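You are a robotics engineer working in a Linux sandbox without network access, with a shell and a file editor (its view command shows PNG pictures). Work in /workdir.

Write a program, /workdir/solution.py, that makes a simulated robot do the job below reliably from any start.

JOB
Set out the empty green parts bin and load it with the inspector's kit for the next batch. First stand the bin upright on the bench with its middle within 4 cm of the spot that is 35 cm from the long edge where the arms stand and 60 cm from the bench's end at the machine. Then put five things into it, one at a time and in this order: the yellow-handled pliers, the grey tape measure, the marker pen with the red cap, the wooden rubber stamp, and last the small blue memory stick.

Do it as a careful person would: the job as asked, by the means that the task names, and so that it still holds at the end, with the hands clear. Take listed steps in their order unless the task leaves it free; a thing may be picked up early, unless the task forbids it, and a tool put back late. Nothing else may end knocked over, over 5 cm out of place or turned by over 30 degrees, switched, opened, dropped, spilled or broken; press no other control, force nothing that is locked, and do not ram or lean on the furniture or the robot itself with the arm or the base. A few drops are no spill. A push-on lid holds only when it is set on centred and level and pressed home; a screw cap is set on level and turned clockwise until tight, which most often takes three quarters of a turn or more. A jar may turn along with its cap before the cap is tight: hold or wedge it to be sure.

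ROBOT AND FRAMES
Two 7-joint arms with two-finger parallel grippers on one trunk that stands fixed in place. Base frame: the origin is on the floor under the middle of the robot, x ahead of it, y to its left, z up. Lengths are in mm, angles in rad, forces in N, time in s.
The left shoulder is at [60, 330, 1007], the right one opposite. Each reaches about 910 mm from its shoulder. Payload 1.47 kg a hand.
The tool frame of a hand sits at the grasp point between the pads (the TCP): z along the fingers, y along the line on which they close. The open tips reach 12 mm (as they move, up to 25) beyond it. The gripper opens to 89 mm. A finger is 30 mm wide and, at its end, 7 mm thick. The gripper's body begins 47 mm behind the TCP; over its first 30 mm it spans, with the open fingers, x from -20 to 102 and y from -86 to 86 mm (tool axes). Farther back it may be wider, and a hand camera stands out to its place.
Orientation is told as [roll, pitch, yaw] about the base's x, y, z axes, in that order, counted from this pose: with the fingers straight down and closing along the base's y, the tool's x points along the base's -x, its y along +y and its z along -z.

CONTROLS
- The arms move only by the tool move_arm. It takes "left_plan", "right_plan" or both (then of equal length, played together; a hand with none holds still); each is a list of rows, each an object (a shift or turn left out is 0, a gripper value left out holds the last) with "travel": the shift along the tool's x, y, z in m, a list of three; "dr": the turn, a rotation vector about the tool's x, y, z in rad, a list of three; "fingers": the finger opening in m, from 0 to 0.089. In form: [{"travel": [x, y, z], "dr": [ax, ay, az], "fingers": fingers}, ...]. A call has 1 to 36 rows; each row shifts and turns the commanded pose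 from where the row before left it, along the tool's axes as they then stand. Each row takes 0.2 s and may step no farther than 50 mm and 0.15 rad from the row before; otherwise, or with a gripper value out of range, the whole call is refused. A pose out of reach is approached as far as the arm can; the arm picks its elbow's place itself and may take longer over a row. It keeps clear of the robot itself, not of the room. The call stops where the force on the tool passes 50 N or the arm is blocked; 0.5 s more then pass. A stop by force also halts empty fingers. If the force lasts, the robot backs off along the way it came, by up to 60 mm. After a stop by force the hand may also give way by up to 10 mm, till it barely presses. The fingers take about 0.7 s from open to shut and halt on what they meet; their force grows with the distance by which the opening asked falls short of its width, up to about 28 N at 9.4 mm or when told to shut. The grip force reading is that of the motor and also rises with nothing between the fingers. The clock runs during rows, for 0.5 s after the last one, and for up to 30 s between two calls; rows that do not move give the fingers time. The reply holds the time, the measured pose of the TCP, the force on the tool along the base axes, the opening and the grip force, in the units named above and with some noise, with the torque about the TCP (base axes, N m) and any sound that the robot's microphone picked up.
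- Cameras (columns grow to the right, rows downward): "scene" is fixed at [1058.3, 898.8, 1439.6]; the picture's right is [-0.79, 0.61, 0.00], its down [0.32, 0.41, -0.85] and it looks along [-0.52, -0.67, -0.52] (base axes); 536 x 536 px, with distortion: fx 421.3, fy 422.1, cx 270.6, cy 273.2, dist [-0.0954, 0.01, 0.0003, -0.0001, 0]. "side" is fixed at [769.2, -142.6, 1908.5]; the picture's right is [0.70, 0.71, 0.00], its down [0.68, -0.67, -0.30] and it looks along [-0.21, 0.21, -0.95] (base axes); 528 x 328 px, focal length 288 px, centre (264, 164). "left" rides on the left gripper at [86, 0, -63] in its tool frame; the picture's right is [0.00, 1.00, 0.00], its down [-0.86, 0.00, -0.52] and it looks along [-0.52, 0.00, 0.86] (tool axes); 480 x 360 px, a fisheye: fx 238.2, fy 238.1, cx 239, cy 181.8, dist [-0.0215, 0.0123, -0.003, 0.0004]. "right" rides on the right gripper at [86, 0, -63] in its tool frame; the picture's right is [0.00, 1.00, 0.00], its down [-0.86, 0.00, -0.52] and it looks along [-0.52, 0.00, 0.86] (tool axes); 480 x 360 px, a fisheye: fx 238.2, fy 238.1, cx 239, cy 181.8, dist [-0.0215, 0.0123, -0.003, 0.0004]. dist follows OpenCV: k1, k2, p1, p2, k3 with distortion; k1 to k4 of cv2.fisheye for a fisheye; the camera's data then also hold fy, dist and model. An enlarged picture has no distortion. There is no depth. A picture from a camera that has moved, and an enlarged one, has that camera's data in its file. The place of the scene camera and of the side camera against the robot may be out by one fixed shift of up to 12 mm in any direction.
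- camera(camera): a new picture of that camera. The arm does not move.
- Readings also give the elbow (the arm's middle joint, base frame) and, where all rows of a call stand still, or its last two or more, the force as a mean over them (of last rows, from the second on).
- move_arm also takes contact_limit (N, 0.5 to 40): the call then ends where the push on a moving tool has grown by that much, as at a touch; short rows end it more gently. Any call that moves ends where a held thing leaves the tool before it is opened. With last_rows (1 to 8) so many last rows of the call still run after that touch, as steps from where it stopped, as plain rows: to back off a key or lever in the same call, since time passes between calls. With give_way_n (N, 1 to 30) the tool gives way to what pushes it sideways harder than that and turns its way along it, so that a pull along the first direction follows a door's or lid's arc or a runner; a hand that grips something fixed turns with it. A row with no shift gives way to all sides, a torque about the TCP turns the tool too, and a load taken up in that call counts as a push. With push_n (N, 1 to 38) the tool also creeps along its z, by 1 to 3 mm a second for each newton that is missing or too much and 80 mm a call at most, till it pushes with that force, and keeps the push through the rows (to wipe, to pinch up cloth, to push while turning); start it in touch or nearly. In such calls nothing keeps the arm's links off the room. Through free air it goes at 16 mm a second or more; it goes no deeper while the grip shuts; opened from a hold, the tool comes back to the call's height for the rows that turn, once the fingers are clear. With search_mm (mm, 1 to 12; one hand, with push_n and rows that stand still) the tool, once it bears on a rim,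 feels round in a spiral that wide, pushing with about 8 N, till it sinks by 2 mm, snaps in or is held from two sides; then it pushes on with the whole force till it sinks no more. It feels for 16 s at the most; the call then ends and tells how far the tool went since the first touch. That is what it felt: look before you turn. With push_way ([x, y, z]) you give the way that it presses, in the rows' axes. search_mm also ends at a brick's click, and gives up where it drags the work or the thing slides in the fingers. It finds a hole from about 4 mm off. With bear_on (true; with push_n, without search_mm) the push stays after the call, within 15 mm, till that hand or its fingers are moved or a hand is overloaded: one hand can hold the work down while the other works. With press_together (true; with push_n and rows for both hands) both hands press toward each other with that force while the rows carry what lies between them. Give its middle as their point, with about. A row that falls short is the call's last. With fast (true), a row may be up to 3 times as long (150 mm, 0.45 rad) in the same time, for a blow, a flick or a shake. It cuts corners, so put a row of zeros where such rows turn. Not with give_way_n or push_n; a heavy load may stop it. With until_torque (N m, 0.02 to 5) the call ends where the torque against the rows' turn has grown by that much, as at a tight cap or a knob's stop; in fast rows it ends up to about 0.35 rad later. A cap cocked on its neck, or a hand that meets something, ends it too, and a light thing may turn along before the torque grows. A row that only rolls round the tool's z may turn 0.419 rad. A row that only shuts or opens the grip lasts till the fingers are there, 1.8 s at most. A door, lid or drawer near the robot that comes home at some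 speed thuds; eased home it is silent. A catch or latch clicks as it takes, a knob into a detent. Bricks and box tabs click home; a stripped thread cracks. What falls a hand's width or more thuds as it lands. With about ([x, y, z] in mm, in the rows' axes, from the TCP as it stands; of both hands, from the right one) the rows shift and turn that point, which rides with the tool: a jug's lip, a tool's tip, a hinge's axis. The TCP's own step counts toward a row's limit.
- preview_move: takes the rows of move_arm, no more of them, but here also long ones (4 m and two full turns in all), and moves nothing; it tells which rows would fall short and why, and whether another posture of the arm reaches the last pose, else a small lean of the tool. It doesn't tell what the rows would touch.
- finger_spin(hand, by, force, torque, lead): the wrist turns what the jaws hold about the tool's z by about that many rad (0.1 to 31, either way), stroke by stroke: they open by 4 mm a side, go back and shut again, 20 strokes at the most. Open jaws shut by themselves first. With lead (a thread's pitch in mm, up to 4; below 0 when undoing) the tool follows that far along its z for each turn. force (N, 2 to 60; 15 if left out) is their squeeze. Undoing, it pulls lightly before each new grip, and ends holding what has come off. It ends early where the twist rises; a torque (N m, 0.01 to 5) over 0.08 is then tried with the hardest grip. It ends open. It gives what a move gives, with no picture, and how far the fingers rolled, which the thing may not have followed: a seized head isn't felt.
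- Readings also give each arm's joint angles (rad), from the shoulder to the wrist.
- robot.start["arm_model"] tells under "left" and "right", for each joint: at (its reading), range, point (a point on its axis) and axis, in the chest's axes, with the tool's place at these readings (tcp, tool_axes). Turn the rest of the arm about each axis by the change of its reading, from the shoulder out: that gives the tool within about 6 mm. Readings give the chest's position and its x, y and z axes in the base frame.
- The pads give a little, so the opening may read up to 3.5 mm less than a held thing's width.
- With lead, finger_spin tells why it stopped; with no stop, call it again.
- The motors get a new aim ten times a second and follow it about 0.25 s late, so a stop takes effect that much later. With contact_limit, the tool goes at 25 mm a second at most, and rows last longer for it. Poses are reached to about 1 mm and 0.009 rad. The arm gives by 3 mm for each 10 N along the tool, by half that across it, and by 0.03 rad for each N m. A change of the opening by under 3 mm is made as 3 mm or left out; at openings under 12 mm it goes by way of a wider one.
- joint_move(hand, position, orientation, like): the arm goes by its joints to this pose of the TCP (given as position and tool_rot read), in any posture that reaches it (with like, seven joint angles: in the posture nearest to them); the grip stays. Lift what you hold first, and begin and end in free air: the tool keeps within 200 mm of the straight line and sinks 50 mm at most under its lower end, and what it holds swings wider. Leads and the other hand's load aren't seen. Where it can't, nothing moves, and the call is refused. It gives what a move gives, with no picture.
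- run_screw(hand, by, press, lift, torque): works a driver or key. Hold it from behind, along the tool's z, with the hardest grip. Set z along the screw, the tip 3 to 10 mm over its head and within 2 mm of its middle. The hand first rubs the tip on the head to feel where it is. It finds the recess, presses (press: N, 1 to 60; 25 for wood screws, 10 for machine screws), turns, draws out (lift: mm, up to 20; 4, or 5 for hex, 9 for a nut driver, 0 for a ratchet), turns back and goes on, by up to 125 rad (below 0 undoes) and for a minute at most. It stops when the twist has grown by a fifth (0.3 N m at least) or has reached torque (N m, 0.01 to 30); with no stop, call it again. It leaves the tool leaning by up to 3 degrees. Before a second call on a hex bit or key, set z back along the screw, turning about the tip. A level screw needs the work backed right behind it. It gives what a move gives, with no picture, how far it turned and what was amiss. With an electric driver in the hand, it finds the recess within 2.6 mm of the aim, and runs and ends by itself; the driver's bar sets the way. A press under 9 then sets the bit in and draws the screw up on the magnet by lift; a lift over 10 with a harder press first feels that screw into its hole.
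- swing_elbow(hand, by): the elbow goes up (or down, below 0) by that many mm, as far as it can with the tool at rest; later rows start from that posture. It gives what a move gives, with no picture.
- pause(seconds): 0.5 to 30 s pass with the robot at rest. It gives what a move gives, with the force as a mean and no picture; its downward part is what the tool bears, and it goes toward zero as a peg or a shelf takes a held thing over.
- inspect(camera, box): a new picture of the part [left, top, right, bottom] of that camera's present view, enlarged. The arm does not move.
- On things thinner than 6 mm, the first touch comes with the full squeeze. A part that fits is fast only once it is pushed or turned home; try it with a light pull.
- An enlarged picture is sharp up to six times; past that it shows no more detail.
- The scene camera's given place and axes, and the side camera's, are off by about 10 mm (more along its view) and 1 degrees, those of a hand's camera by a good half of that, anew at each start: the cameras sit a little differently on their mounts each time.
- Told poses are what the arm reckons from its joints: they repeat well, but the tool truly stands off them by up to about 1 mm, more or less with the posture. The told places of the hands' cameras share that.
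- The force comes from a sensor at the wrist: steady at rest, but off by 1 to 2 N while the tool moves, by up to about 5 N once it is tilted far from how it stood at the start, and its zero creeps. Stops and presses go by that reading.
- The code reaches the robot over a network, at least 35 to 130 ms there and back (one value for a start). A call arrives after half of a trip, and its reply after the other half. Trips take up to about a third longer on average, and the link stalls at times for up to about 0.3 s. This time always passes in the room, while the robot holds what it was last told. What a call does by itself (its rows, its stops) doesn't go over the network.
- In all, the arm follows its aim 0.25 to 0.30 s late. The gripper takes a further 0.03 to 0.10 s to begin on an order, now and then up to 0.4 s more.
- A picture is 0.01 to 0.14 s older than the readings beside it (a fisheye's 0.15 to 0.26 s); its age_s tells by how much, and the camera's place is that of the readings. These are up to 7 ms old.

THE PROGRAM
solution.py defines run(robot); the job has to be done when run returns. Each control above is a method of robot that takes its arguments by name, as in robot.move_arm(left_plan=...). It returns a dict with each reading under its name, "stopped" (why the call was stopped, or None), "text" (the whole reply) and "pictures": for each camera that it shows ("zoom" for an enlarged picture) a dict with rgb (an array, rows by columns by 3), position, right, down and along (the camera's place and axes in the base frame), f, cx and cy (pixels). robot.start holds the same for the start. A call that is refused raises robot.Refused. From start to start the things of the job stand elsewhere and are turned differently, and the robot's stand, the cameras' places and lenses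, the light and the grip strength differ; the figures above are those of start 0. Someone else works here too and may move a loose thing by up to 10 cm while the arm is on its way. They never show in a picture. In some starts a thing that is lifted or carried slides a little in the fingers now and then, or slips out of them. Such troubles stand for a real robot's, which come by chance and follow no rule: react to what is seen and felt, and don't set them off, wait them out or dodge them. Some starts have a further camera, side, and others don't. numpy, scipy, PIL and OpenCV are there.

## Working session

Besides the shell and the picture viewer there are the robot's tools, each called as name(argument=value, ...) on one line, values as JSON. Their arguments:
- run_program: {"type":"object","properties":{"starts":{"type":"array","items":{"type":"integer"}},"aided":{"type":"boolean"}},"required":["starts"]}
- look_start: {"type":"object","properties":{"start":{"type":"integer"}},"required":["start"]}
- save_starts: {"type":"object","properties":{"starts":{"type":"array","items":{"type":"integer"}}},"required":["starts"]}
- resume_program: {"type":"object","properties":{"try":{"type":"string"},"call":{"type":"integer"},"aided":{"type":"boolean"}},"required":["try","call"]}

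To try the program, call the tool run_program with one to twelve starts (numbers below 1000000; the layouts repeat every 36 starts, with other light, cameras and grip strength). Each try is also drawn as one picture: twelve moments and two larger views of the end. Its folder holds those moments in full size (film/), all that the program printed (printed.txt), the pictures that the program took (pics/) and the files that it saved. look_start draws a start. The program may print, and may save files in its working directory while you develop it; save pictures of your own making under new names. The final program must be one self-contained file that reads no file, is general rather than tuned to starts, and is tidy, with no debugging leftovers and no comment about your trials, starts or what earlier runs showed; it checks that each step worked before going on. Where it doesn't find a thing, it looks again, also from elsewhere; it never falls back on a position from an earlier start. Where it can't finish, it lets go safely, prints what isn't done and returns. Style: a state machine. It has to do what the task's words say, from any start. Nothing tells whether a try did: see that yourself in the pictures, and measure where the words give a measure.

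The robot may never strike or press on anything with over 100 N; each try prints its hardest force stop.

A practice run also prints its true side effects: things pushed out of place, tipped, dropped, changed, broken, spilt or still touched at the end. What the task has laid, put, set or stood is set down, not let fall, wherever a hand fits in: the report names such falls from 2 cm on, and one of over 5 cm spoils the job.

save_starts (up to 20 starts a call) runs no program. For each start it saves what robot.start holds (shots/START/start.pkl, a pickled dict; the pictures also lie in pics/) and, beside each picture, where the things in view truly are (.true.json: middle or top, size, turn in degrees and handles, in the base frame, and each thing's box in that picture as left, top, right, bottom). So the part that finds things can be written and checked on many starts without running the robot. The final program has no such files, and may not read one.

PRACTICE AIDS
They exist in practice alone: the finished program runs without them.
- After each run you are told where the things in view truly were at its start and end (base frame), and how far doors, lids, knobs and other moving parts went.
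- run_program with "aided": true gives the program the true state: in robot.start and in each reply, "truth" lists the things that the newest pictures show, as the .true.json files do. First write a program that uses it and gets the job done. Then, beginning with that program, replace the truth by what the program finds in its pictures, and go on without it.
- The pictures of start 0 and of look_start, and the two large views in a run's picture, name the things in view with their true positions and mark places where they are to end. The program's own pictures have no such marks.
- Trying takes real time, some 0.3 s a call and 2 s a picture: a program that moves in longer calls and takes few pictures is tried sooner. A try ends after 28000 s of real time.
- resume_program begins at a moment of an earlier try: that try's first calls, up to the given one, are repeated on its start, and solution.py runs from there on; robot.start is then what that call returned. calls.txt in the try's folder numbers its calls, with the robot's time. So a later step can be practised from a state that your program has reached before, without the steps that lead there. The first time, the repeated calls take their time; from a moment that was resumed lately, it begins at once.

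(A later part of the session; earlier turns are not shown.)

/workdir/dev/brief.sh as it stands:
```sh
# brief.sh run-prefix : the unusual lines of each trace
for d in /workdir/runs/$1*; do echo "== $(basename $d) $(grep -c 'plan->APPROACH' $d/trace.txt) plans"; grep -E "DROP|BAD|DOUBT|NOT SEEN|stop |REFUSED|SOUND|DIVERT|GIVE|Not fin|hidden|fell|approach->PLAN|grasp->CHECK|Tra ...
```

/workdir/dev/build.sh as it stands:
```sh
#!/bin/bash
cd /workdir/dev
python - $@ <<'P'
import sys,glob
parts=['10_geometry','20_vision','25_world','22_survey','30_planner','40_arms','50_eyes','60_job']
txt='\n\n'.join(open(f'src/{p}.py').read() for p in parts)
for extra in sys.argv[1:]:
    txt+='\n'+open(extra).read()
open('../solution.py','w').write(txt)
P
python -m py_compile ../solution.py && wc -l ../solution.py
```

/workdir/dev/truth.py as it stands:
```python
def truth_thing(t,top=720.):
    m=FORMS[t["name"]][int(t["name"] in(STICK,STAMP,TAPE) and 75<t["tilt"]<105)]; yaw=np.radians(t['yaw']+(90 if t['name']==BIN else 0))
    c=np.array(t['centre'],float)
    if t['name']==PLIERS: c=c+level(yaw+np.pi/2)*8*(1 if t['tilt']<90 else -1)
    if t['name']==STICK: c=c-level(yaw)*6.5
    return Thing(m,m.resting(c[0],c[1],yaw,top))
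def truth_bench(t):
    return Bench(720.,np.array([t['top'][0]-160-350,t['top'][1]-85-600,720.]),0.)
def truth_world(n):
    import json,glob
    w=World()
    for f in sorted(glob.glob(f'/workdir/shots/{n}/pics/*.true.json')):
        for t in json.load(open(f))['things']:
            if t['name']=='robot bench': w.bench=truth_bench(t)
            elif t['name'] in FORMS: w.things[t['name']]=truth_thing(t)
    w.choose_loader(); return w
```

run_program(starts=[412,413,414,415,416,417,418,419,420,421,422,423], aided=true)

```text
start 412: the program ran to its end; ended at 543 s after 275 calls; force stops 0; side effects: none; picture: runs/028_start412/film.png
truly, at the start (base frame, mm): parts bin middle [763.0, 241.0, 782.0], turned -170.0 degrees; robot bench top [1000.0, 85.0, 720.0], turned 180.0 degrees; pliers middle [560.0, -64.0, 728.0], turned -166.0 degrees; tape measure middle [789.0, -257.0, 753.0], turned -150.0 degrees; marker pen middle [679.0, -388.0, 729.0], turned 83.0 degrees; rubber stamp middle [532.0, 53.0, 759.0], turned 56.0 degrees; memory stick middle [700.0, -150.0, 724.0], turned 180.0 degrees
truly, at the end (base frame, mm): parts bin middle [817.0, -9.0, 782.0], turned -73.0 degrees; robot bench top [1000.0, 85.0, 720.0], turned 180.0 degrees; pliers middle [837.0, 12.0, 732.0], turned 164.0 degrees; tape measure middle [761.0, -54.0, 757.0], turned 155.0 degrees; marker pen middle [826.0, 9.0, 747.0], turned -125.0 degrees; rubber stamp middle [746.0, -6.0, 763.0], turned 156.0 degrees; memory stick middle [797.0, -8.0, 741.0], turned -129.0 degrees
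The pliers slipped out of the fingers.
The tape measure slipped out of the fingers.
The bin stands on its spot, with the kit in it.

start 413: the program ran to its end; ended at 497 s after 251 calls; force stops 0; side effects: none; picture: runs/028_start413/film.png
truly, at the start (base frame, mm): parts bin middle [803.0, 253.0, 782.0], turned 0.0 degrees; robot bench top [1000.0, 85.0, 720.0], turned -180.0 degrees; pliers middle [653.0, -3.0, 728.0], turned -92.0 degrees; tape measure middle [800.0, -213.0, 753.0], turned 99.0 degrees; marker pen middle [656.0, -250.0, 729.0], turned 46.0 degrees; rubber stamp middle [555.0, 135.0, 759.0], turned 172.0 degrees; memory stick middle [680.0, -140.0, 724.0], turned 123.0 degrees
truly, at the end (base frame, mm): parts bin middle [817.0, -10.0, 782.0], turned -73.0 degrees; robot bench top [1000.0, 85.0, 720.0], turned -180.0 degrees; pliers middle [836.0, 11.0, 732.0], turned 164.0 degrees; tape measure middle [762.0, -56.0, 757.0], turned 156.0 degrees; marker pen middle [841.0, 5.0, 746.0], turned 55.0 degrees; rubber stamp middle [747.0, -7.0, 763.0], turned 156.0 degrees; memory stick middle [808.0, 11.0, 745.0], turned 62.0 degrees
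The bin stands on its spot, with the kit in it.

start 414: the program ran to its end; ended at 628 s after 333 calls; force stops 0; side effects: none; picture: runs/028_start414/film.png
truly, at the start (base frame, mm): parts bin middle [807.0, 270.0, 782.0], turned 172.0 degrees; robot bench top [1000.0, 35.0, 720.0], turned 180.0 degrees; pliers middle [574.0, -99.0, 728.0], turned -147.0 degrees; tape measure middle [789.0, -222.0, 753.0], turned -140.0 degrees; marker pen middle [637.0, -246.0, 729.0], turned 179.0 degrees; rubber stamp middle [568.0, 13.0, 759.0], turned 74.0 degrees; memory stick middle [700.0, -200.0, 724.0], turned 180.0 degrees
truly, at the end (base frame, mm): parts bin middle [831.0, -55.0, 782.0], turned -76.0 degrees; robot bench top [1000.0, 35.0, 720.0], turned 180.0 degrees; pliers middle [852.0, -36.0, 732.0], turned 160.0 degrees; tape measure middle [771.0, -96.0, 757.0], turned 152.0 degrees; marker pen middle [853.0, -42.0, 747.0], turned 52.0 degrees; rubber stamp middle [760.0, -46.0, 763.0], turned 153.0 degrees; memory stick middle [820.0, -50.0, 741.0], turned -124.0 degrees
The parts bin slipped out of the fingers.
The memory stick slipped out of the fingers.
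The bin stands on its spot, with the kit in it.

start 415: the program ran to its end; ended at 726 s after 371 calls; force stops 0; side effects: none; picture: runs/028_start415/film.png
truly, at the start (base frame, mm): parts bin middle [827.0, 209.0, 782.0], turned 13.0 degrees; robot bench top [1050.0, 135.0, 720.0], turned 180.0 degrees; pliers middle [592.0, -43.0, 728.0], turned 91.0 degrees; tape measure middle [843.0, -216.0, 753.0], turned -43.0 degrees; marker pen middle [635.0, -305.0, 729.0], turned -122.0 degrees; rubber stamp middle [587.0, 124.0, 759.0], turned -172.0 degrees; memory stick middle [739.0, -159.0, 724.0], turned -171.0 degrees
truly, at the end (base frame, mm): parts bin middle [866.0, 59.0, 782.0], turned -114.0 degrees; robot bench top [1050.0, 135.0, 720.0], turned 180.0 degrees; pliers middle [893.0, 66.0, 732.0], turned 122.0 degrees; tape measure middle [795.0, 64.0, 757.0], turned 114.0 degrees; marker pen middle [891.0, 65.0, 747.0], turned -167.0 degrees; rubber stamp middle [816.0, 109.0, 763.0], turned -66.0 degrees; memory stick middle [864.0, 80.0, 746.0], turned -168.0 degrees
The pliers slipped out of the fingers.
The pliers slipped out of the fingers.
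The marker pen slipped out of the fingers.
The bin stands on its spot, with the kit in it.

start 416: the program ran to its end; ended at 532 s after 280 calls; force stops 0; side effects: none; picture: runs/028_start416/film.png
truly, at the start (base frame, mm): parts bin middle [774.0, 263.0, 782.0], turned 78.0 degrees; robot bench top [1000.0, 135.0, 720.0], turned 180.0 degrees; pliers middle [562.0, -59.0, 728.0], turned -144.0 degrees; tape measure middle [829.0, -276.0, 753.0], turned 107.0 degrees; marker pen middle [643.0, -308.0, 729.0], turned -24.0 degrees; rubber stamp middle [574.0, 92.0, 759.0], turned 44.0 degrees; memory stick middle [719.0, -136.0, 724.0], turned -97.0 degrees
truly, at the end (base frame, mm): parts bin middle [817.0, 38.0, 782.0], turned -70.0 degrees; robot bench top [1000.0, 135.0, 720.0], turned 180.0 degrees; pliers middle [837.0, 60.0, 732.0], turned 167.0 degrees; tape measure middle [763.0, -10.0, 757.0], turned 158.0 degrees; marker pen middle [837.0, 54.0, 747.0], turned 56.0 degrees; rubber stamp middle [745.0, 37.0, 763.0], turned 159.0 degrees; memory stick middle [806.0, 48.0, 745.0], turned -121.0 degrees
The bin stands on its spot, with the kit in it.

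start 417: the program ran to its end; ended at 540 s after 277 calls; force stops 0; side effects: none; picture: runs/028_start417/film.png
truly, at the start (base frame, mm): parts bin middle [797.0, 180.0, 782.0], turned 82.0 degrees; robot bench top [1000.0, 85.0, 720.0], turned -180.0 degrees; pliers middle [562.0, -113.0, 728.0], turned -145.0 degrees; tape measure middle [823.0, -250.0, 753.0], turned -75.0 degrees; marker pen middle [675.0, -310.0, 729.0], turned 79.0 degrees; rubber stamp middle [591.0, 97.0, 759.0], turned 155.0 degrees; memory stick middle [752.0, -191.0, 724.0], turned 124.0 degrees
truly, at the end (base frame, mm): parts bin middle [817.0, -8.0, 782.0], turned -73.0 degrees; robot bench top [1000.0, 85.0, 720.0], turned -180.0 degrees; pliers middle [837.0, 12.0, 732.0], turned 163.0 degrees; tape measure middle [760.0, -53.0, 757.0], turned 155.0 degrees; marker pen middle [839.0, 8.0, 748.0], turned 54.0 degrees; rubber stamp middle [747.0, -6.0, 763.0], turned 156.0 degrees; memory stick middle [807.0, -1.0, 745.0], turned -116.0 degrees
The bin stands on its spot, with the kit in it.

start 418: the program ran to its end; ended at 548 s after 296 calls; force stops 0; side effects: none; picture: runs/028_start418/film.png
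truly, at the start (base frame, mm): parts bin middle [750.0, 335.0, 782.0], turned -90.0 degrees; robot bench top [1000.0, 135.0, 720.0], turned 180.0 degrees; pliers middle [538.0, -39.0, 728.0], turned 111.0 degrees; tape measure middle [820.0, -238.0, 753.0], turned -22.0 degrees; marker pen middle [643.0, -348.0, 729.0], turned 51.0 degrees; rubber stamp middle [626.0, 112.0, 759.0], turned -150.0 degrees; memory stick middle [758.0, -132.0, 724.0], turned -159.0 degrees
truly, at the end (base frame, mm): parts bin middle [817.0, 36.0, 782.0], turned -70.0 degrees; robot bench top [1000.0, 135.0, 720.0], turned 180.0 degrees; pliers middle [837.0, 63.0, 732.0], turned 164.0 degrees; tape measure middle [764.0, -13.0, 757.0], turned -22.0 degrees; marker pen middle [840.0, 50.0, 746.0], turned 54.0 degrees; rubber stamp middle [745.0, 34.0, 763.0], turned -20.0 degrees; memory stick middle [802.0, 42.0, 742.0], turned -119.0 degrees
The pliers slipped out of the fingers.
The marker pen slipped out of the fingers.
The memory stick slipped out of the fingers.
The bin stands on its spot, with the kit in it.

start 419: the program ran to its end; ended at 464 s after 232 calls; force stops 0; side effects: none; picture: runs/028_start419/film.png
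truly, at the start (base frame, mm): parts bin middle [842.0, 102.0, 782.0], turned 11.0 degrees; robot bench top [1000.0, 35.0, 720.0], turned -180.0 degrees; pliers middle [613.0, -163.0, 728.0], turned -97.0 degrees; tape measure middle [805.0, -224.0, 753.0], turned -8.0 degrees; marker pen middle [660.0, -385.0, 729.0], turned -88.0 degrees; rubber stamp middle [545.0, -84.0, 759.0], turned 86.0 degrees; memory stick middle [700.0, -200.0, 724.0], turned -180.0 degrees
truly, at the end (base frame, mm): parts bin middle [832.0, -52.0, 782.0], turned -76.0 degrees; robot bench top [1000.0, 35.0, 720.0], turned -180.0 degrees; pliers middle [850.0, -34.0, 732.0], turned 160.0 degrees; tape measure middle [772.0, -94.0, 757.0], turned -28.0 degrees; marker pen middle [841.0, -33.0, 747.0], turned -130.0 degrees; rubber stamp middle [760.0, -44.0, 763.0], turned 152.0 degrees; memory stick middle [815.0, -36.0, 745.0], turned -125.0 degrees
The bin stands on its spot, with the kit in it.

start 420: the program ran to its end; ended at 644 s after 329 calls; force stops 0; side effects: none; picture: runs/028_start420/film.png
truly, at the start (base frame, mm): parts bin middle [855.0, 216.0, 782.0], turned -95.0 degrees; robot bench top [1000.0, 135.0, 720.0], turned 180.0 degrees; pliers middle [584.0, -88.0, 728.0], turned -47.0 degrees; tape measure middle [902.0, -173.0, 753.0], turned 179.0 degrees; marker pen middle [723.0, -297.0, 729.0], turned 61.0 degrees; rubber stamp middle [616.0, 105.0, 759.0], turned -74.0 degrees; memory stick middle [757.0, -112.0, 724.0], turned -21.0 degrees
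truly, at the end (base frame, mm): parts bin middle [815.0, 33.0, 782.0], turned -70.0 degrees; robot bench top [1000.0, 135.0, 720.0], turned 180.0 degrees; pliers middle [835.0, 55.0, 732.0], turned 167.0 degrees; tape measure middle [764.0, -14.0, 757.0], turned 158.0 degrees; marker pen middle [837.0, 48.0, 747.0], turned 56.0 degrees; rubber stamp middle [748.0, 35.0, 763.0], turned -22.0 degrees; memory stick middle [815.0, 51.0, 743.0], turned 57.0 degrees
The bin stands on its spot, with the kit in it.

start 421: the program ran to its end; ended at 583 s after 310 calls; force stops 0; side effects: none; picture: runs/028_start421/film.png
truly, at the start (base frame, mm): parts bin middle [805.0, 224.0, 782.0], turned -90.0 degrees; robot bench top [1000.0, 135.0, 720.0], turned 180.0 degrees; pliers middle [609.0, -3.0, 728.0], turned 180.0 degrees; tape measure middle [865.0, -234.0, 753.0], turned 102.0 degrees; marker pen middle [624.0, -264.0, 729.0], turned -53.0 degrees; rubber stamp middle [563.0, 93.0, 759.0], turned -61.0 degrees; memory stick middle [823.0, -127.0, 724.0], turned -177.0 degrees
truly, at the end (base frame, mm): parts bin middle [816.0, 36.0, 782.0], turned -70.0 degrees; robot bench top [1000.0, 135.0, 720.0], turned 180.0 degrees; pliers middle [833.0, 59.0, 732.0], turned 166.0 degrees; tape measure middle [762.0, -10.0, 757.0], turned 159.0 degrees; marker pen middle [837.0, 52.0, 747.0], turned 57.0 degrees; rubber stamp middle [747.0, 37.0, 763.0], turned -20.0 degrees; memory stick middle [806.0, 43.0, 742.0], turned -121.0 degrees
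The pliers slipped out of the fingers.
The bin stands on its spot, with the kit in it.

start 422: the program ran to its end; ended at 706 s after 375 calls; force stops 0; side effects: none; picture: runs/028_start422/film.png
truly, at the start (base frame, mm): parts bin middle [801.0, 217.0, 782.0], turned -168.0 degrees; robot bench top [1000.0, 85.0, 720.0], turned 180.0 degrees; pliers middle [600.0, -53.0, 728.0], turned -19.0 degrees; tape measure middle [837.0, -220.0, 753.0], turned 89.0 degrees; marker pen middle [665.0, -352.0, 729.0], turned 94.0 degrees; rubber stamp middle [560.0, 54.0, 759.0], turned 12.0 degrees; memory stick middle [708.0, -173.0, 724.0], turned -168.0 degrees
truly, at the end (base frame, mm): parts bin middle [816.0, -8.0, 782.0], turned -73.0 degrees; robot bench top [1000.0, 85.0, 720.0], turned 180.0 degrees; pliers middle [835.0, 12.0, 732.0], turned 165.0 degrees; tape measure middle [759.0, -54.0, 757.0], turned 155.0 degrees; marker pen middle [833.0, 9.0, 748.0], turned 52.0 degrees; rubber stamp middle [742.0, -7.0, 763.0], turned -24.0 degrees; memory stick middle [804.0, 1.0, 745.0], turned -124.0 degrees
The marker pen slipped out of the fingers.
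The marker pen slipped out of the fingers.
The marker pen slipped out of the fingers.
The marker pen slipped out of the fingers.
The bin stands on its spot, with the kit in it.

start 423: the program ran to its end; ended at 469 s after 227 calls; force stops 0; side effects: none; picture: runs/028_start423/film.png
truly, at the start (base frame, mm): parts bin middle [750.0, 335.0, 782.0], turned -90.0 degrees; robot bench top [1000.0, 135.0, 720.0], turned 180.0 degrees; pliers middle [537.0, -39.0, 728.0], turned -99.0 degrees; tape measure middle [784.0, -118.0, 753.0], turned -131.0 degrees; marker pen middle [598.0, -239.0, 729.0], turned 93.0 degrees; rubber stamp middle [556.0, 141.0, 759.0], turned 124.0 degrees; memory stick middle [681.0, -61.0, 724.0], turned -12.0 degrees
truly, at the end (base frame, mm): parts bin middle [818.0, 41.0, 782.0], turned -69.0 degrees; robot bench top [1000.0, 135.0, 720.0], turned 180.0 degrees; pliers middle [834.0, 60.0, 732.0], turned 168.0 degrees; tape measure middle [764.0, -8.0, 757.0], turned 159.0 degrees; marker pen middle [839.0, 54.0, 746.0], turned 56.0 degrees; rubber stamp middle [746.0, 39.0, 763.0], turned 161.0 degrees; memory stick middle [806.0, 49.0, 746.0], turned -119.0 degrees
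The bin stands on its spot, with the kit in it.
```

```bash
cd /workdir/dev; ./build.sh; sh brief.sh 028
```

```text
1930 ../solution.py
== 028_start412 10 plans
   stop right [583.1 -92.3 786.5] row 5 (right hand): LEFT
   stop right [ 667.  -197.7  852.2] row 9 (right hand): LEFT
[490s #246] plan->APPROACH stick f0 right w18 final=True cost 11.9 from [ 708. -150.  725.] to [811.   4. 760.] cpu0
   see37 stick f1 0.85 (rival 0.00) [801.  -3. 746.] moved 12.9 3.03 in err(-0.3,-0.2,-0) tilt87
== 028_start413 10 plans
   see30 DOUBT measure 0.63 [13. 19.  0.] -0.08 err(-0.4,-0.9,-0) tilt1
[421s #210] approach->PLAN  cpu0
   see32 DOUBT measure 0.64 [11. 18.  0.] -0.12 err(0.6,1.2,3) tilt1
[435s #218] approach->PLAN  cpu0
   see37 stick f1 0.81 (rival 0.00) [805.   4. 747.] moved 8.7 0.05 in err(-0.3,-1.6,-1) tilt89
== 028_start414 13 plans
[184s #85] grasp->CHECK width 24.8 off [-0.  -0.2 99.8] cpu0
   stop left [787.8 218.2 883.5] row 5 (left hand): LEFT
   stop right [ 687.7 -280.7  780.1] row 5 (right hand): LEFT
== 028_start415 14 plans
   stop left [582.9 -15.5 823. ] row 5 (left hand): LEFT
   stop left [581.5   2.4 868.2] row 6 (left hand): LEFT
   stop left [ 619.3 -160.2  782.1] row 6 (left hand): LEFT
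   see45 stick f1 0.77 (rival 0.00) [871.  82. 746.] moved 10.4 0.01 in err(0.2,0.6,0) tilt89
== 028_start416 10 plans
   see37 stick f1 0.83 (rival 0.00) [809.  52. 744.] moved 6.3 0.05 in err(-0.8,-1.5,1) tilt89
== 028_start417 10 plans
   see37 stick f1 0.80 (rival 0.00) [809.   4. 747.] moved 5.9 3.06 in err(-0.4,-0.7,-0) tilt89
== 028_start418 11 plans
   stop right [558.  -50.5 796.7] row 8 (right hand): LEFT
   stop right [ 568.  -215.4  782.2] row 8 (right hand): LEFT
   stop right [ 674.4 -156.5  781.5] row 5 (right hand): LEFT
   see39 stick f1 0.87 (rival 0.00) [806.  47. 745.] moved 10.3 0.03 in err(0.8,-0.9,-0) tilt91
== 028_start419 8 plans
[413s #203] plan->APPROACH stick f0 right w18 final=True cost 11.5 from [ 707. -200.  725.] to [828. -38. 761.] cpu0
   see33 stick f1 0.88 (rival 0.00) [818. -31. 746.] moved 12.5 0.05 in err(-0.6,-0.2,1) tilt89
== 028_start420 12 plans
== 028_start421 12 plans
[152s #63] grasp->CHECK width 40.0 off [  0.3  -0.2 101. ] cpu0
   stop right [597.9 -78.9 784.8] row 5 (right hand): LEFT
   see32 DOUBT bin 0.71 [14. -3.  0.] -0.00 err(-1.0,-0.8,0) tilt0
[478s #244] approach->PLAN  cpu0
== 028_start422 15 plans
   stop right [ 630.7 -250.1  781.3] row 7 (right hand): LEFT
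   stop right [ 628.3 -223.6  781.4] row 5 (right hand): LEFT
   stop right [590.7 -87.7 860.1] row 17 (right hand): LEFT
   stop right [ 599.  -106.3  771.4] row 3 (right hand): LEFT
   see47 stick f1 0.80 (rival 0.00) [807.   4. 745.] moved 8.4 0.06 in err(-0.2,-2.1,2) tilt89
== 028_start423 8 plans
[120s #42] grasp->CHECK width 40.0 off [-0.3 -0.2 99.8] cpu0
   see33 stick f1 0.80 (rival 0.00) [808.  55. 746.] moved 7.5 0.09 in err(-0.7,-0.1,2) tilt89
```

```bash
cd /workdir/runs; grep -B4 -A6 "grasp->CHECK" 028_start421/trace.txt 028_start423/trace.txt 028_start414/trace.txt | cut -c1-190 | sed 's/028_start//; s/.trace.txt//'; grep -A30 "pen slipped" 028_start422/trace.txt | cut -c1-170 | head -50
```

```text
421-   let go at [0.1 0.6 1.5] w 53.6
421-   see9 pliers f0 0.90 (rival 0.62) [618. -76. 726.] moved 1.2 0.01  err(0.2,0.6,0) tilt1
421-[126s #49] plan->APPROACH stick f0 right w18 final=False cost 2.6 from [ 832. -127.  723.] to [ 786. -140.  723.] cpu1
421-   see10 stick f0 0.99 (rival 0.00) [ 829. -127.  723.] moved 3.5 0.01  err(-0.7,-0.7,0) tilt0
421:[152s #63] grasp->CHECK width 40.0 off [  0.3  -0.2 101. ] cpu0
421-   see11 stick f0 0.86 (rival 0.00) [839. -28. 723.] moved 99.9 3.01  err(1.1,0.5,-0) tilt0
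421-[156s #67] plan->APPROACH stick f0 right w18 final=False cost 3.7 from [839. -28. 723.] to [ 773. -161.  723.] cpu3
421-   see12 stick f0 0.98 (rival 0.00) [838. -29. 723.] moved 0.9 0.01  err(0.5,-0.2,0) tilt0
421-[176s #78] grasp->CARRY width 17.9 off [0.1 0.1 0.7] cpu0
421-   let go at [ 0.2 -1.   2.6] w 17.9
421-   see13 stick f0 0.97 (rival 0.00) [ 775. -162.  723.] moved 1.4 0.01  err(1.5,-0.1,1) tilt0
--
423-   stick f0 [673. -59. 725.] -13 err(-1.6,0.5,-1) tilt0
423-   mounts {'left': array([ 4.9, -0.9, -0.9, -1.4,  7.4,  0.7]), 'right': array([ 8.3, -3.3, -1.1,  5. , -4. , -4.2])} cpu62
423-[56s #28] plan->APPROACH stick f0 left w18 final=False cost 2.5 from [673. -59. 725.] to [655. -72. 725.] cpu5
423-   see8 stick f0 0.96 (rival 0.00) [673. -61. 725.] moved 2.2 0.01  err(-1.6,-1.7,-0) tilt0
423:[120s #42] grasp->CHECK width 40.0 off [-0.3 -0.2 99.8] cpu0
423-   see9 stick f0 0.87 (rival 0.00) [652.  31. 725.] moved 94.3 2.92  err(-1.0,-0.2,0) tilt0
423-[125s #46] plan->APPROACH stick f0 left w18 final=False cost 2.8 from [652.  31. 725.] to [640. -59. 725.] cpu4
423-   see10 stick f0 0.93 (rival 0.00) [651.  30. 725.] moved 1.6 0.01  err(-2.4,-1.0,-0) tilt0
423-[146s #56] grasp->CARRY width 18.0 off [ 0.1 -0.4 -0.2] cpu0
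423-   let go at [ 0.7  0.1 -0.2] w 18.0
423-   see11 stick f0 0.97 (rival 0.00) [640. -62. 725.] moved 2.4 0.00  err(-0.7,-1.0,0) tilt0
--
414-   let go at [0.8 0.  0.4] w 2.8
414-   see11 bin f0 0.93 (rival 0.73) [761. 253. 783.] moved 1.2 0.00  err(-0.5,1.0,0) tilt0
414-[162s #73] plan->APPROACH bin f0 left w3.0 final=True cost 0.6 from [761. 253. 783.] to [832. -52. 783.] cpu1
414-   see12 bin f0 0.93 (rival 0.78) [762. 252. 783.] moved 2.0 0.00  err(1.0,-0.3,0) tilt0
414:[184s #85] grasp->CHECK width 24.8 off [-0.  -0.2 99.8] cpu0
414-   see13 bin f0 0.88 (rival 0.72) [711. 232. 783.] moved 54.6 0.01  err(0.1,1.7,-0) tilt0
414-[190s #89] plan->APPROACH bin f0 left w3.0 final=True cost 0.6 from [711. 232. 783.] to [832. -52. 783.] cpu1
414-   see14 bin f0 0.94 (rival 0.78) [711. 230. 783.] moved 1.9 0.00  err(0.4,-0.1,0) tilt0
414-[207s #99] grasp->CARRY width 3.1 off [-0.6 -0.4  0.8] cpu0
414-   stop left [787.8 218.2 883.5] stopped in row 5 (left hand): the held thing left the tool; the commanded pose is now the  [0.3, -0.3, -0.7]
414-   NOT ARRIVED [809.  16. 877.] [788. 218. 884.] [-0.208, 0.813, 0.408, 1.318, 0.143, 0.703, -0.906]
The marker pen slipped out of the fingers.
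[430s #214] transport->CHECK width 0.0 off [-180.7 -246.4  109.5] cpu0
   see27 pen f0 0.90 (rival 0.72) [ 649. -276.  728.] moved 56.8 0.02  err(-1.3,-0.6,-0) tilt18
[436s #218] plan->APPROACH pen f0 right w17 final=True cost 1.8 from [ 649. -276.  728.] to [831.  12. 746.] cpu0
   see28 pen f0 0.96 (rival 0.73) [ 651. -275.  728.] moved 2.5 0.00  err(1.0,0.4,-0) tilt18
[454s #229] grasp->CARRY width 17.1 off [0.3 0.2 0.8] cpu0
   stop right [ 628.3 -223.6  781.4] stopped in row 5 (right hand): the held thing left the tool; the commanded pose is now the [0.2, 0.9, -0.4]
   NOT ARRIVED [591. -88. 862.] [ 628. -224.  781.] [-0.183, 0.654, 0.232, 1.765, 0.565, 0.846, -2.019]
The marker pen slipped out of the fingers.
[462s #233] transport->CHECK width 0.0 off [-183.3 -219.8  110.1] cpu0
   see29 pen f0 0.89 (rival 0.72) [ 642. -240.  728.] moved 46.4 0.04  err(-1.5,-0.9,-1) tilt18
[469s #237] plan->APPROACH pen f0 right w17 final=True cost 1.8 from [ 642. -240.  728.] to [831.  12. 746.] cpu0
   see30 pen f0 0.96 (rival 0.74) [ 644. -239.  728.] moved 2.1 0.00  err(0.5,-0.0,-1) tilt18
[486s #247] grasp->CARRY width 17.1 off [ 0.1 -0.6 -0.3] cpu0
   stop right [590.7 -87.7 860.1] stopped in row 17 (right hand): the held thing left the tool; the commanded pose is now th [-0.4, 0.3, -0.8]
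   NOT ARRIVED [591. -88. 862.] [591. -88. 860.] [0.705, 0.307, -0.255, 2.19, 0.279, 0.19, -0.799]
The marker pen slipped out of the fingers.
[497s #251] transport->CHECK width 0.0 off [-221.5  -83.6  188.9] cpu0
   see31 pen f0 0.97 (rival 0.82) [613. -84. 728.] moved 12.0 0.06  err(-0.9,-0.6,-0) tilt18
[501s #255] plan->APPROACH pen f0 right w17 final=True cost 2.0 from [613. -84. 728.] to [831.  12. 746.] cpu0
   see32 pen f0 0.96 (rival 0.74) [615. -83. 728.] moved 1.6 0.00  err(0.6,-0.0,-0) tilt18
[518s #265] grasp->CARRY width 17.1 off [-0.   0.2  0.4] cpu0
   stop right [ 599.  -106.3  771.4] stopped in row 3 (right hand): the held thing left the tool; the commanded pose is now the [-0.5, 0.4, -0.6]
The marker pen slipped out of the fingers.
[524s #268] transport->CHECK width 0.0 off [-212.3 -102.3   99.7] cpu0
   see33 pen f0 0.97 (rival 0.87) [614. -85. 728.] moved 2.4 0.00  err(-1.0,-0.4,-0) tilt18
[529s #272] plan->APPROACH pen f0 right w17 final=True cost 1.9 from [614. -85. 728.] to [831.  12. 746.] cpu0
   see34 pen f0 0.94 (rival 0.72) [615. -86. 728.] moved 1.5 0.00  err(0.5,-0.6,-0) tilt18
[545s #282] grasp->CARRY width 17.1 off [0.1 0.2 0.7] cpu0
   let go at [ 0.3 -0.3  4.6] w 16.8
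   see37 pen f0 0.91 (rival 0.71) [832.   9. 745.] moved 2.7 0.01 in err(-1.1,-0.2,0) tilt5
   see37 bin f0 0.99 (rival 0.80) [814. -11. 782.] moved 2.1 0.00  err(-2.2,-2.5,-0) tilt0
[573s #299] plan->APPROACH stamp f0 right w32 final=True cost 0.6 from [561.  54. 758.] to [743.  -6. 762.] cpu0
   see38 stamp f0 0.94 (rival 0.00) [561.  54. 758.] moved 0.8 0.01  err(1.0,0.5,-0) tilt0
[590s #309] grasp->CARRY width 31.2 off [ 0.2 -0.4  0.1] cpu0
   let go at [-0.3 -0.2  1.2] w 31.2
   see41 stamp f0 0.79 (rival 0.45) [742.  -9. 761.] moved 2.1 0.02 in err(0.4,-1.5,-1) tilt0
   see41 bin f0 1.00 (rival 0.00) [813. -11. 782.] moved 0.9 0.00  err(-2.9,-3.1,0) tilt0
[617s #325] plan->APPROACH stick f0 right w18 final=False cost 5.4 from [ 716. -172.  724.] to [ 727. -200.  724.] cpu3
   see42 stick f0 0.92 (rival 0.00) [ 713. -173.  724.] moved 3.4 0.02  err(-1.4,-1.3,1) tilt0
[638s #335] grasp->CARRY width 18.0 off [0.1 0.2 0.3] cpu0
   let go at [1.  0.2 0.2] w 18.0
   see43 stick f0 0.97 (rival 0.00) [ 729. -200.  724.] moved 0.7 0.01  err(-0.5,-0.9,-0) tilt0
[655s #346] plan->APPROACH stick f0 right w18 final=True cost 5.0 from [ 729. -200.  724.] to [814.   4. 758.] cpu0
   see44 stick f0 0.98 (rival 0.00) [ 729. -201.  724.] moved 1.1 0.01  err(-0.0,-1.9,0) tilt0
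[671s #356] grasp->CARRY width 18.0 off [-0.2 -0.  -0.2] cpu0
   let go at [ 0.9 -0.2  0.2] w 18.0
   see47 stick f1 0.80 (rival 0.00) [807.   4. 745.] moved 8.4 0.06 in err(-0.2,-2.1,2) tilt89
   see47 bin f0 1.00 (rival 0.74) [814. -11. 782.] moved 1.0 0.00  err(-2.0,-2.7,-0) tilt0
[701s #374] plan->FINISH  cpu0
```

```bash
cd /workdir/dev; ./build.sh truth.py trace.py
```

```text
2049 ../solution.py
```

run_program(starts=[424,425,426,427,428,429,430,431,432,433,434,435], aided=true)

```text
start 424: the program ran to its end; ended at 624 s after 317 calls; force stops 0; side effects: none; picture: runs/029_start424/film.png
truly, at the start (base frame, mm): parts bin middle [827.0, 302.0, 782.0], turned 174.0 degrees; robot bench top [1000.0, 135.0, 720.0], turned 180.0 degrees; pliers middle [607.0, 76.0, 728.0], turned 19.0 degrees; tape measure middle [828.0, -160.0, 753.0], turned 139.0 degrees; marker pen middle [660.0, -266.0, 729.0], turned -4.0 degrees; rubber stamp middle [582.0, 183.0, 759.0], turned 19.0 degrees; memory stick middle [746.0, -107.0, 724.0], turned 155.0 degrees
truly, at the end (base frame, mm): parts bin middle [817.0, 39.0, 782.0], turned -70.0 degrees; robot bench top [1000.0, 135.0, 720.0], turned 180.0 degrees; pliers middle [834.0, 62.0, 732.0], turned 167.0 degrees; tape measure middle [762.0, -8.0, 757.0], turned 158.0 degrees; marker pen middle [836.0, 56.0, 747.0], turned 57.0 degrees; rubber stamp middle [748.0, 39.0, 763.0], turned -21.0 degrees; memory stick middle [801.0, 41.0, 742.0], turned -124.0 degrees
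truly, parts that move: spray bottle trigger turns from 0 (shut) to 20 (open) degrees: -0 at the start, -0 to -0 on the way, -0 at the end
The bin stands on its spot, with the kit in it.

start 425: the program ran to its end; ended at 555 s after 271 calls; force stops 0; side effects: none; picture: runs/029_start425/film.png
truly, at the start (base frame, mm): parts bin middle [904.0, 171.0, 782.0], turned 91.0 degrees; robot bench top [1000.0, 85.0, 720.0], turned 180.0 degrees; pliers middle [651.0, -100.0, 728.0], turned 71.0 degrees; tape measure middle [874.0, -237.0, 753.0], turned 160.0 degrees; marker pen middle [658.0, -387.0, 729.0], turned -147.0 degrees; rubber stamp middle [523.0, 27.0, 759.0], turned -110.0 degrees; memory stick middle [774.0, -180.0, 724.0], turned -38.0 degrees
truly, at the end (base frame, mm): parts bin middle [819.0, -13.0, 782.0], turned -73.0 degrees; robot bench top [1000.0, 85.0, 720.0], turned 180.0 degrees; pliers middle [836.0, 9.0, 732.0], turned 164.0 degrees; tape measure middle [762.0, -58.0, 757.0], turned 155.0 degrees; marker pen middle [828.0, 5.0, 747.0], turned -127.0 degrees; rubber stamp middle [747.0, -9.0, 763.0], turned -25.0 degrees; memory stick middle [802.0, -1.0, 745.0], turned -124.0 degrees
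The bin stands on its spot, with the kit in it.

start 426: the program ran to its end; ended at 514 s after 254 calls; force stops 0; side effects: none; picture: runs/029_start426/film.png
truly, at the start (base frame, mm): parts bin middle [763.0, 143.0, 782.0], turned 95.0 degrees; robot bench top [1000.0, 85.0, 720.0], turned 180.0 degrees; pliers middle [555.0, -100.0, 728.0], turned 50.0 degrees; tape measure middle [808.0, -308.0, 753.0], turned 64.0 degrees; marker pen middle [623.0, -351.0, 729.0], turned -180.0 degrees; rubber stamp middle [535.0, 54.0, 759.0], turned 150.0 degrees; memory stick middle [673.0, -200.0, 724.0], turned -51.0 degrees
truly, at the end (base frame, mm): parts bin middle [818.0, -8.0, 782.0], turned -73.0 degrees; robot bench top [1000.0, 85.0, 720.0], turned 180.0 degrees; pliers middle [836.0, 11.0, 732.0], turned 165.0 degrees; tape measure middle [760.0, -53.0, 757.0], turned -24.0 degrees; marker pen middle [836.0, 4.0, 747.0], turned 54.0 degrees; rubber stamp middle [746.0, -6.0, 763.0], turned 154.0 degrees; memory stick middle [814.0, 10.0, 743.0], turned 58.0 degrees
The pliers slipped out of the fingers.
The bin stands on its spot, with the kit in it.

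start 427: the program ran to its end; ended at 390 s after 191 calls; force stops 0; side effects: none; picture: runs/029_start427/film.png
truly, at the start (base frame, mm): parts bin middle [784.0, 188.0, 782.0], turned -89.0 degrees; robot bench top [1000.0, 35.0, 720.0], turned -180.0 degrees; pliers middle [600.0, -16.0, 728.0], turned 144.0 degrees; tape measure middle [828.0, -259.0, 753.0], turned -13.0 degrees; marker pen middle [655.0, -358.0, 729.0], turned 92.0 degrees; rubber stamp middle [596.0, 104.0, 759.0], turned 161.0 degrees; memory stick middle [726.0, -212.0, 724.0], turned 56.0 degrees
truly, at the end (base frame, mm): parts bin middle [830.0, -54.0, 782.0], turned -76.0 degrees; robot bench top [1000.0, 35.0, 720.0], turned -180.0 degrees; pliers middle [852.0, -33.0, 732.0], turned 160.0 degrees; tape measure middle [772.0, -96.0, 757.0], turned -28.0 degrees; marker pen middle [841.0, -37.0, 747.0], turned -128.0 degrees; rubber stamp middle [759.0, -47.0, 763.0], turned 152.0 degrees; memory stick middle [824.0, -32.0, 745.0], turned 55.0 degrees
The bin stands on its spot, with the kit in it.

start 428: the program ran to its end; ended at 601 s after 316 calls; force stops 0; side effects: none; picture: runs/029_start428/film.png
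truly, at the start (base frame, mm): parts bin middle [806.0, 303.0, 782.0], turned 174.0 degrees; robot bench top [1000.0, 85.0, 720.0], turned -180.0 degrees; pliers middle [570.0, -77.0, 728.0], turned 48.0 degrees; tape measure middle [873.0, -237.0, 753.0], turned -94.0 degrees; marker pen middle [627.0, -333.0, 729.0], turned -146.0 degrees; rubber stamp middle [531.0, 68.0, 759.0], turned -85.0 degrees; memory stick middle [684.0, -197.0, 724.0], turned -14.0 degrees
truly, at the end (base frame, mm): parts bin middle [818.0, -9.0, 782.0], turned -73.0 degrees; robot bench top [1000.0, 85.0, 720.0], turned -180.0 degrees; pliers middle [836.0, 12.0, 732.0], turned 165.0 degrees; tape measure middle [760.0, -55.0, 757.0], turned -24.0 degrees; marker pen middle [830.0, 9.0, 748.0], turned -126.0 degrees; rubber stamp middle [746.0, -6.0, 763.0], turned -24.0 degrees; memory stick middle [808.0, 13.0, 745.0], turned 61.0 degrees
The parts bin slipped out of the fingers.
The bin stands on its spot, with the kit in it.

start 429: the program ran to its end; ended at 493 s after 257 calls; force stops 0; side effects: none; picture: runs/029_start429/film.png
truly, at the start (base frame, mm): parts bin middle [820.0, 110.0, 782.0], turned -6.0 degrees; robot bench top [1000.0, 35.0, 720.0], turned 180.0 degrees; pliers middle [564.0, -218.0, 728.0], turned -122.0 degrees; tape measure middle [842.0, -296.0, 753.0], turned 153.0 degrees; marker pen middle [711.0, -378.0, 729.0], turned -142.0 degrees; rubber stamp middle [548.0, -54.0, 759.0], turned 89.0 degrees; memory stick middle [758.0, -242.0, 724.0], turned 6.0 degrees
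truly, at the end (base frame, mm): parts bin middle [832.0, -50.0, 782.0], turned -76.0 degrees; robot bench top [1000.0, 35.0, 720.0], turned 180.0 degrees; pliers middle [852.0, -33.0, 732.0], turned 161.0 degrees; tape measure middle [773.0, -93.0, 757.0], turned 152.0 degrees; marker pen middle [844.0, -35.0, 748.0], turned -132.0 degrees; rubber stamp middle [759.0, -44.0, 763.0], turned 152.0 degrees; memory stick middle [821.0, -29.0, 745.0], turned 55.0 degrees
The bin stands on its spot, with the kit in it.

start 430: the program ran to its end; ended at 500 s after 268 calls; force stops 0; side effects: none; picture: runs/029_start430/film.png
truly, at the start (base frame, mm): parts bin middle [887.0, 176.0, 782.0], turned 155.0 degrees; robot bench top [1000.0, 135.0, 720.0], turned 180.0 degrees; pliers middle [566.0, -99.0, 728.0], turned -98.0 degrees; tape measure middle [791.0, -148.0, 753.0], turned -90.0 degrees; marker pen middle [611.0, -318.0, 729.0], turned -132.0 degrees; rubber stamp middle [579.0, 51.0, 759.0], turned -175.0 degrees; memory stick middle [671.0, -122.0, 724.0], turned 83.0 degrees
truly, at the end (base frame, mm): parts bin middle [817.0, 37.0, 782.0], turned -70.0 degrees; robot bench top [1000.0, 135.0, 720.0], turned 180.0 degrees; pliers middle [834.0, 57.0, 732.0], turned 167.0 degrees; tape measure middle [762.0, -11.0, 757.0], turned 158.0 degrees; marker pen middle [830.0, 57.0, 748.0], turned -124.0 degrees; rubber stamp middle [745.0, 36.0, 763.0], turned 159.0 degrees; memory stick middle [809.0, 60.0, 745.0], turned 63.0 degrees
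The bin stands on its spot, with the kit in it.

start 431: the program ran to its end; ended at 491 s after 250 calls; force stops 0; side effects: none; picture: runs/029_start431/film.png
truly, at the start (base frame, mm): parts bin middle [791.0, 344.0, 782.0], turned -3.0 degrees; robot bench top [1000.0, 135.0, 720.0], turned -180.0 degrees; pliers middle [521.0, -12.0, 728.0], turned -87.0 degrees; tape measure middle [755.0, -190.0, 753.0], turned -115.0 degrees; marker pen middle [629.0, -212.0, 729.0], turned 79.0 degrees; rubber stamp middle [610.0, 203.0, 759.0], turned -179.0 degrees; memory stick middle [668.0, -27.0, 724.0], turned 20.0 degrees
truly, at the end (base frame, mm): parts bin middle [818.0, 39.0, 782.0], turned -70.0 degrees; robot bench top [1000.0, 135.0, 720.0], turned -180.0 degrees; pliers middle [837.0, 63.0, 732.0], turned 168.0 degrees; tape measure middle [764.0, -10.0, 757.0], turned 158.0 degrees; marker pen middle [833.0, 58.0, 748.0], turned 54.0 degrees; rubber stamp middle [746.0, 39.0, 763.0], turned 159.0 degrees; memory stick middle [801.0, 59.0, 741.0], turned -120.0 degrees
The memory stick slipped out of the fingers.
The memory stick slipped out of the fingers.
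The bin stands on its spot, with the kit in it.

start 432: the program ran to its end; ended at 621 s after 314 calls; force stops 0; side effects: none; picture: runs/029_start432/film.png
truly, at the start (base frame, mm): parts bin middle [788.0, 313.0, 782.0], turned 0.0 degrees; robot bench top [1000.0, 85.0, 720.0], turned 180.0 degrees; pliers middle [607.0, -163.0, 728.0], turned -129.0 degrees; tape measure middle [879.0, -241.0, 753.0], turned -36.0 degrees; marker pen middle [640.0, -344.0, 729.0], turned -75.0 degrees; rubber stamp middle [559.0, 62.0, 759.0], turned 48.0 degrees; memory stick middle [714.0, -165.0, 724.0], turned 75.0 degrees
truly, at the end (base frame, mm): parts bin middle [818.0, -10.0, 782.0], turned -73.0 degrees; robot bench top [1000.0, 85.0, 720.0], turned 180.0 degrees; pliers middle [839.0, 8.0, 732.0], turned 165.0 degrees; tape measure middle [761.0, -56.0, 757.0], turned -24.0 degrees; marker pen middle [832.0, 7.0, 748.0], turned -126.0 degrees; rubber stamp middle [746.0, -8.0, 763.0], turned 157.0 degrees; memory stick middle [809.0, 10.0, 745.0], turned 59.0 degrees
The pliers slipped out of the fingers.
The rubber stamp slipped out of the fingers.
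The bin stands on its spot, with the kit in it.

start 433: the program crashed; ended at 457 s after 240 calls; force stops 0; side effects: none; picture: runs/029_start433/film.png
truly, at the start (base frame, mm): parts bin middle [820.0, 72.0, 782.0], turned -3.0 degrees; robot bench top [1050.0, 35.0, 720.0], turned -180.0 degrees; pliers middle [593.0, -132.0, 728.0], turned 126.0 degrees; tape measure middle [899.0, -256.0, 753.0], turned 67.0 degrees; marker pen middle [736.0, -307.0, 729.0], turned -99.0 degrees; rubber stamp middle [591.0, 17.0, 759.0], turned -26.0 degrees; memory stick middle [774.0, -204.0, 724.0], turned -12.0 degrees
truly, at the end (base frame, mm): parts bin middle [866.0, -56.0, 782.0], turned -77.0 degrees; robot bench top [1050.0, 35.0, 720.0], turned -180.0 degrees; pliers middle [881.0, -38.0, 732.0], turned 161.0 degrees; tape measure middle [807.0, -97.0, 757.0], turned -28.0 degrees; marker pen middle [882.0, -34.0, 747.0], turned -133.0 degrees; rubber stamp middle [795.0, -48.0, 763.0], turned -28.0 degrees; memory stick middle [774.0, -204.0, 724.0], turned -12.0 degrees; six millimetre hex key middle [1180.0, -100.0, 723.0], turned 180.0 degrees
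Traceback (most recent call last):
  File "solution.py", line 2048, in run
    def run(robot): _run(_Count(robot))
                    ~~~~^^^^^^^^^^^^^^^
  File "solution.py", line 1930, in run
    Job(robot).run()
    ~~~~~~~~~~~~~~^^
  File "solution.py", line 1717, in run
    state = steps[state]()
  File "solution.py", line 1967, in g
    _JOB[0]=self; t0=time.process_time(); r=f(self); c=self.carry; x=''
                                            ~^^^^^^
  File "solution.py", line 1844, in approach
    seen = arrived and self.eyes.look(carry.side, name)
                       ~~~~~~~~~~~~~~^^^^^^^^^^^^^^^^^^
  File "solution.py", line 1626, in look
    thing = self.recognise(name, view)
  File "solution.py", line 2021, in recognise
    rival=[s for s,t in R if np.linalg.norm(t.centre-th.centre)>25]; sc=next(s for s,t in R if t is th)
                                                                        ~~~~^^^^^^^^^^^^^^^^^^^^^^^^^^^
StopIteration

start 434: the program ran to its end; ended at 503 s after 239 calls; force stops 0; side effects: none; picture: runs/029_start434/film.png
truly, at the start (base frame, mm): parts bin middle [788.0, 332.0, 782.0], turned 178.0 degrees; robot bench top [1000.0, 135.0, 720.0], turned 180.0 degrees; pliers middle [661.0, 41.0, 728.0], turned 71.0 degrees; tape measure middle [786.0, -144.0, 753.0], turned 79.0 degrees; marker pen middle [679.0, -244.0, 729.0], turned -34.0 degrees; rubber stamp middle [552.0, 194.0, 759.0], turned -152.0 degrees; memory stick middle [700.0, -100.0, 724.0], turned 180.0 degrees
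truly, at the end (base frame, mm): parts bin middle [816.0, 40.0, 782.0], turned -70.0 degrees; robot bench top [1000.0, 135.0, 720.0], turned 180.0 degrees; pliers middle [833.0, 61.0, 732.0], turned 167.0 degrees; tape measure middle [762.0, -9.0, 757.0], turned -21.0 degrees; marker pen middle [838.0, 54.0, 747.0], turned 55.0 degrees; rubber stamp middle [745.0, 39.0, 763.0], turned 161.0 degrees; memory stick middle [807.0, 46.0, 742.0], turned -122.0 degrees
The bin stands on its spot, with the kit in it.

start 435: the program ran to its end; ended at 494 s after 246 calls; force stops 0; side effects: none; picture: runs/029_start435/film.png
truly, at the start (base frame, mm): parts bin middle [806.0, 182.0, 782.0], turned -75.0 degrees; robot bench top [1050.0, 35.0, 720.0], turned 180.0 degrees; pliers middle [635.0, -141.0, 728.0], turned -3.0 degrees; tape measure middle [857.0, -311.0, 753.0], turned -131.0 degrees; marker pen middle [685.0, -379.0, 729.0], turned -47.0 degrees; rubber stamp middle [637.0, -12.0, 759.0], turned -157.0 degrees; memory stick middle [710.0, -230.0, 724.0], turned -176.0 degrees
truly, at the end (base frame, mm): parts bin middle [867.0, -54.0, 782.0], turned -77.0 degrees; robot bench top [1050.0, 35.0, 720.0], turned 180.0 degrees; pliers middle [881.0, -37.0, 732.0], turned 162.0 degrees; tape measure middle [806.0, -95.0, 757.0], turned 151.0 degrees; marker pen middle [888.0, -37.0, 747.0], turned 47.0 degrees; rubber stamp middle [793.0, -48.0, 763.0], turned -27.0 degrees; memory stick middle [848.0, -35.0, 741.0], turned -127.0 degrees
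The pliers slipped out of the fingers.
The bin stands on its spot, with the kit in it.
```

```bash
cd /workdir/dev; ./build.sh; sh brief.sh 029 | grep -v "stick f1 .* in err"
```

```text
1930 ../solution.py
== 029_start424 12 plans
[206s #87] grasp->CHECK width 24.8 off [ -0.    0.4 100.1] cpu0
== 029_start425 11 plans
   see30 DOUBT measure 0.52 [17. 23.  0.] 0.04 err(-0.1,-2.3,0) tilt1
[429s #207] approach->PLAN  cpu0
   see32 DOUBT measure 0.61 [17. 25.  0.] -0.09 err(0.1,-0.1,1) tilt1
[447s #215] approach->PLAN  cpu0
== 029_start426 9 plans
   stop right [567.2 -92.6 819.2] row 13 (right hand): LEFT
   see13 DOUBT stamp 0.94 [-12.  13.   0.] -0.16 err(12.0,-13.4,9) tilt0 BAD
== 029_start427 6 plans
== 029_start428 13 plans
   measure f0 [ 877. -237.  753.] 96 err(3.7,-0.0,10) tilt1 BAD
[150s #63] grasp->CHECK width 24.8 off [ -0.4   0.7 133.3] cpu0
   stop left [708.2 308.7 874.2] row 6 (left hand): LEFT
   let go at [ 0.1 -0.4 21.2] w 3.2
[330s #161] approach->PLAN  cpu0
== 029_start429 9 plans
[197s #88] grasp->CHECK width 72.1 off [-0.8 -0.6 97. ] cpu0
== 029_start430 11 plans
[112s #40] grasp->CHECK width 24.3 off [ -5.6   1.5 134.4] cpu0
   see13 DOUBT stamp 0.58 [17.  0.  0.] -0.02 err(0.4,-0.9,1) tilt0
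   see33 DOUBT measure 0.49 [5. 6. 0.] 0.41 err(-1.0,-0.9,1) tilt1
[433s #227] approach->PLAN  cpu0
   see35 DOUBT measure 0.49 [4. 6. 0.] 0.41 err(0.3,0.7,2) tilt1
[445s #236] approach->PLAN  cpu0
== 029_start431 9 plans
   stop left [657.2 -29.8 778.2] row 4 (left hand): LEFT
   stop right [635.  -47.5 781. ] row 4 (right hand): LEFT
== 029_start432 13 plans
   stop right [ 668.3 -267.6  809.3] row 10 (right hand): LEFT
   see26 DOUBT stick 0.88 [ -5. -16.   0.] 0.12 err(-2.3,-2.3,-0) tilt0
[417s #197] approach->PLAN  cpu0
   see28 DOUBT stick 0.88 [ -4. -14.   0.] 0.12 err(-1.8,-1.2,-1) tilt0
[431s #207] approach->PLAN  cpu0
   stop right [574.4  34.3 834.6] row 8 (right hand): LEFT
== 029_start433 11 plans
   measure f0 [ 908. -255.  753.] 92 err(9.4,0.6,25) tilt1 BAD
[116s #42] grasp->CHECK width 24.8 off [ -0.4   0.4 100. ] cpu0
[260s #125] approach->PLAN  cpu0
   see33 DOUBT measure 0.60 [ 8. 14.  0.] -0.30 err(0.0,0.7,-0) tilt1
[440s #231] approach->PLAN  cpu0
[446s #235] plan->APPROACH stick f0 right w58 final=False cost 10.2 from [ 769. -203.  724.] to [ 710. -239.  724.] cpu3
== 029_start434 8 plans
== 029_start435 9 plans
   stop right [ 615.1 -159.5  805.8] row 10 (right hand): LEFT
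[304s #138] grasp->CHECK width 38.8 off [ 0.5 -0.4 98.3] cpu0
```

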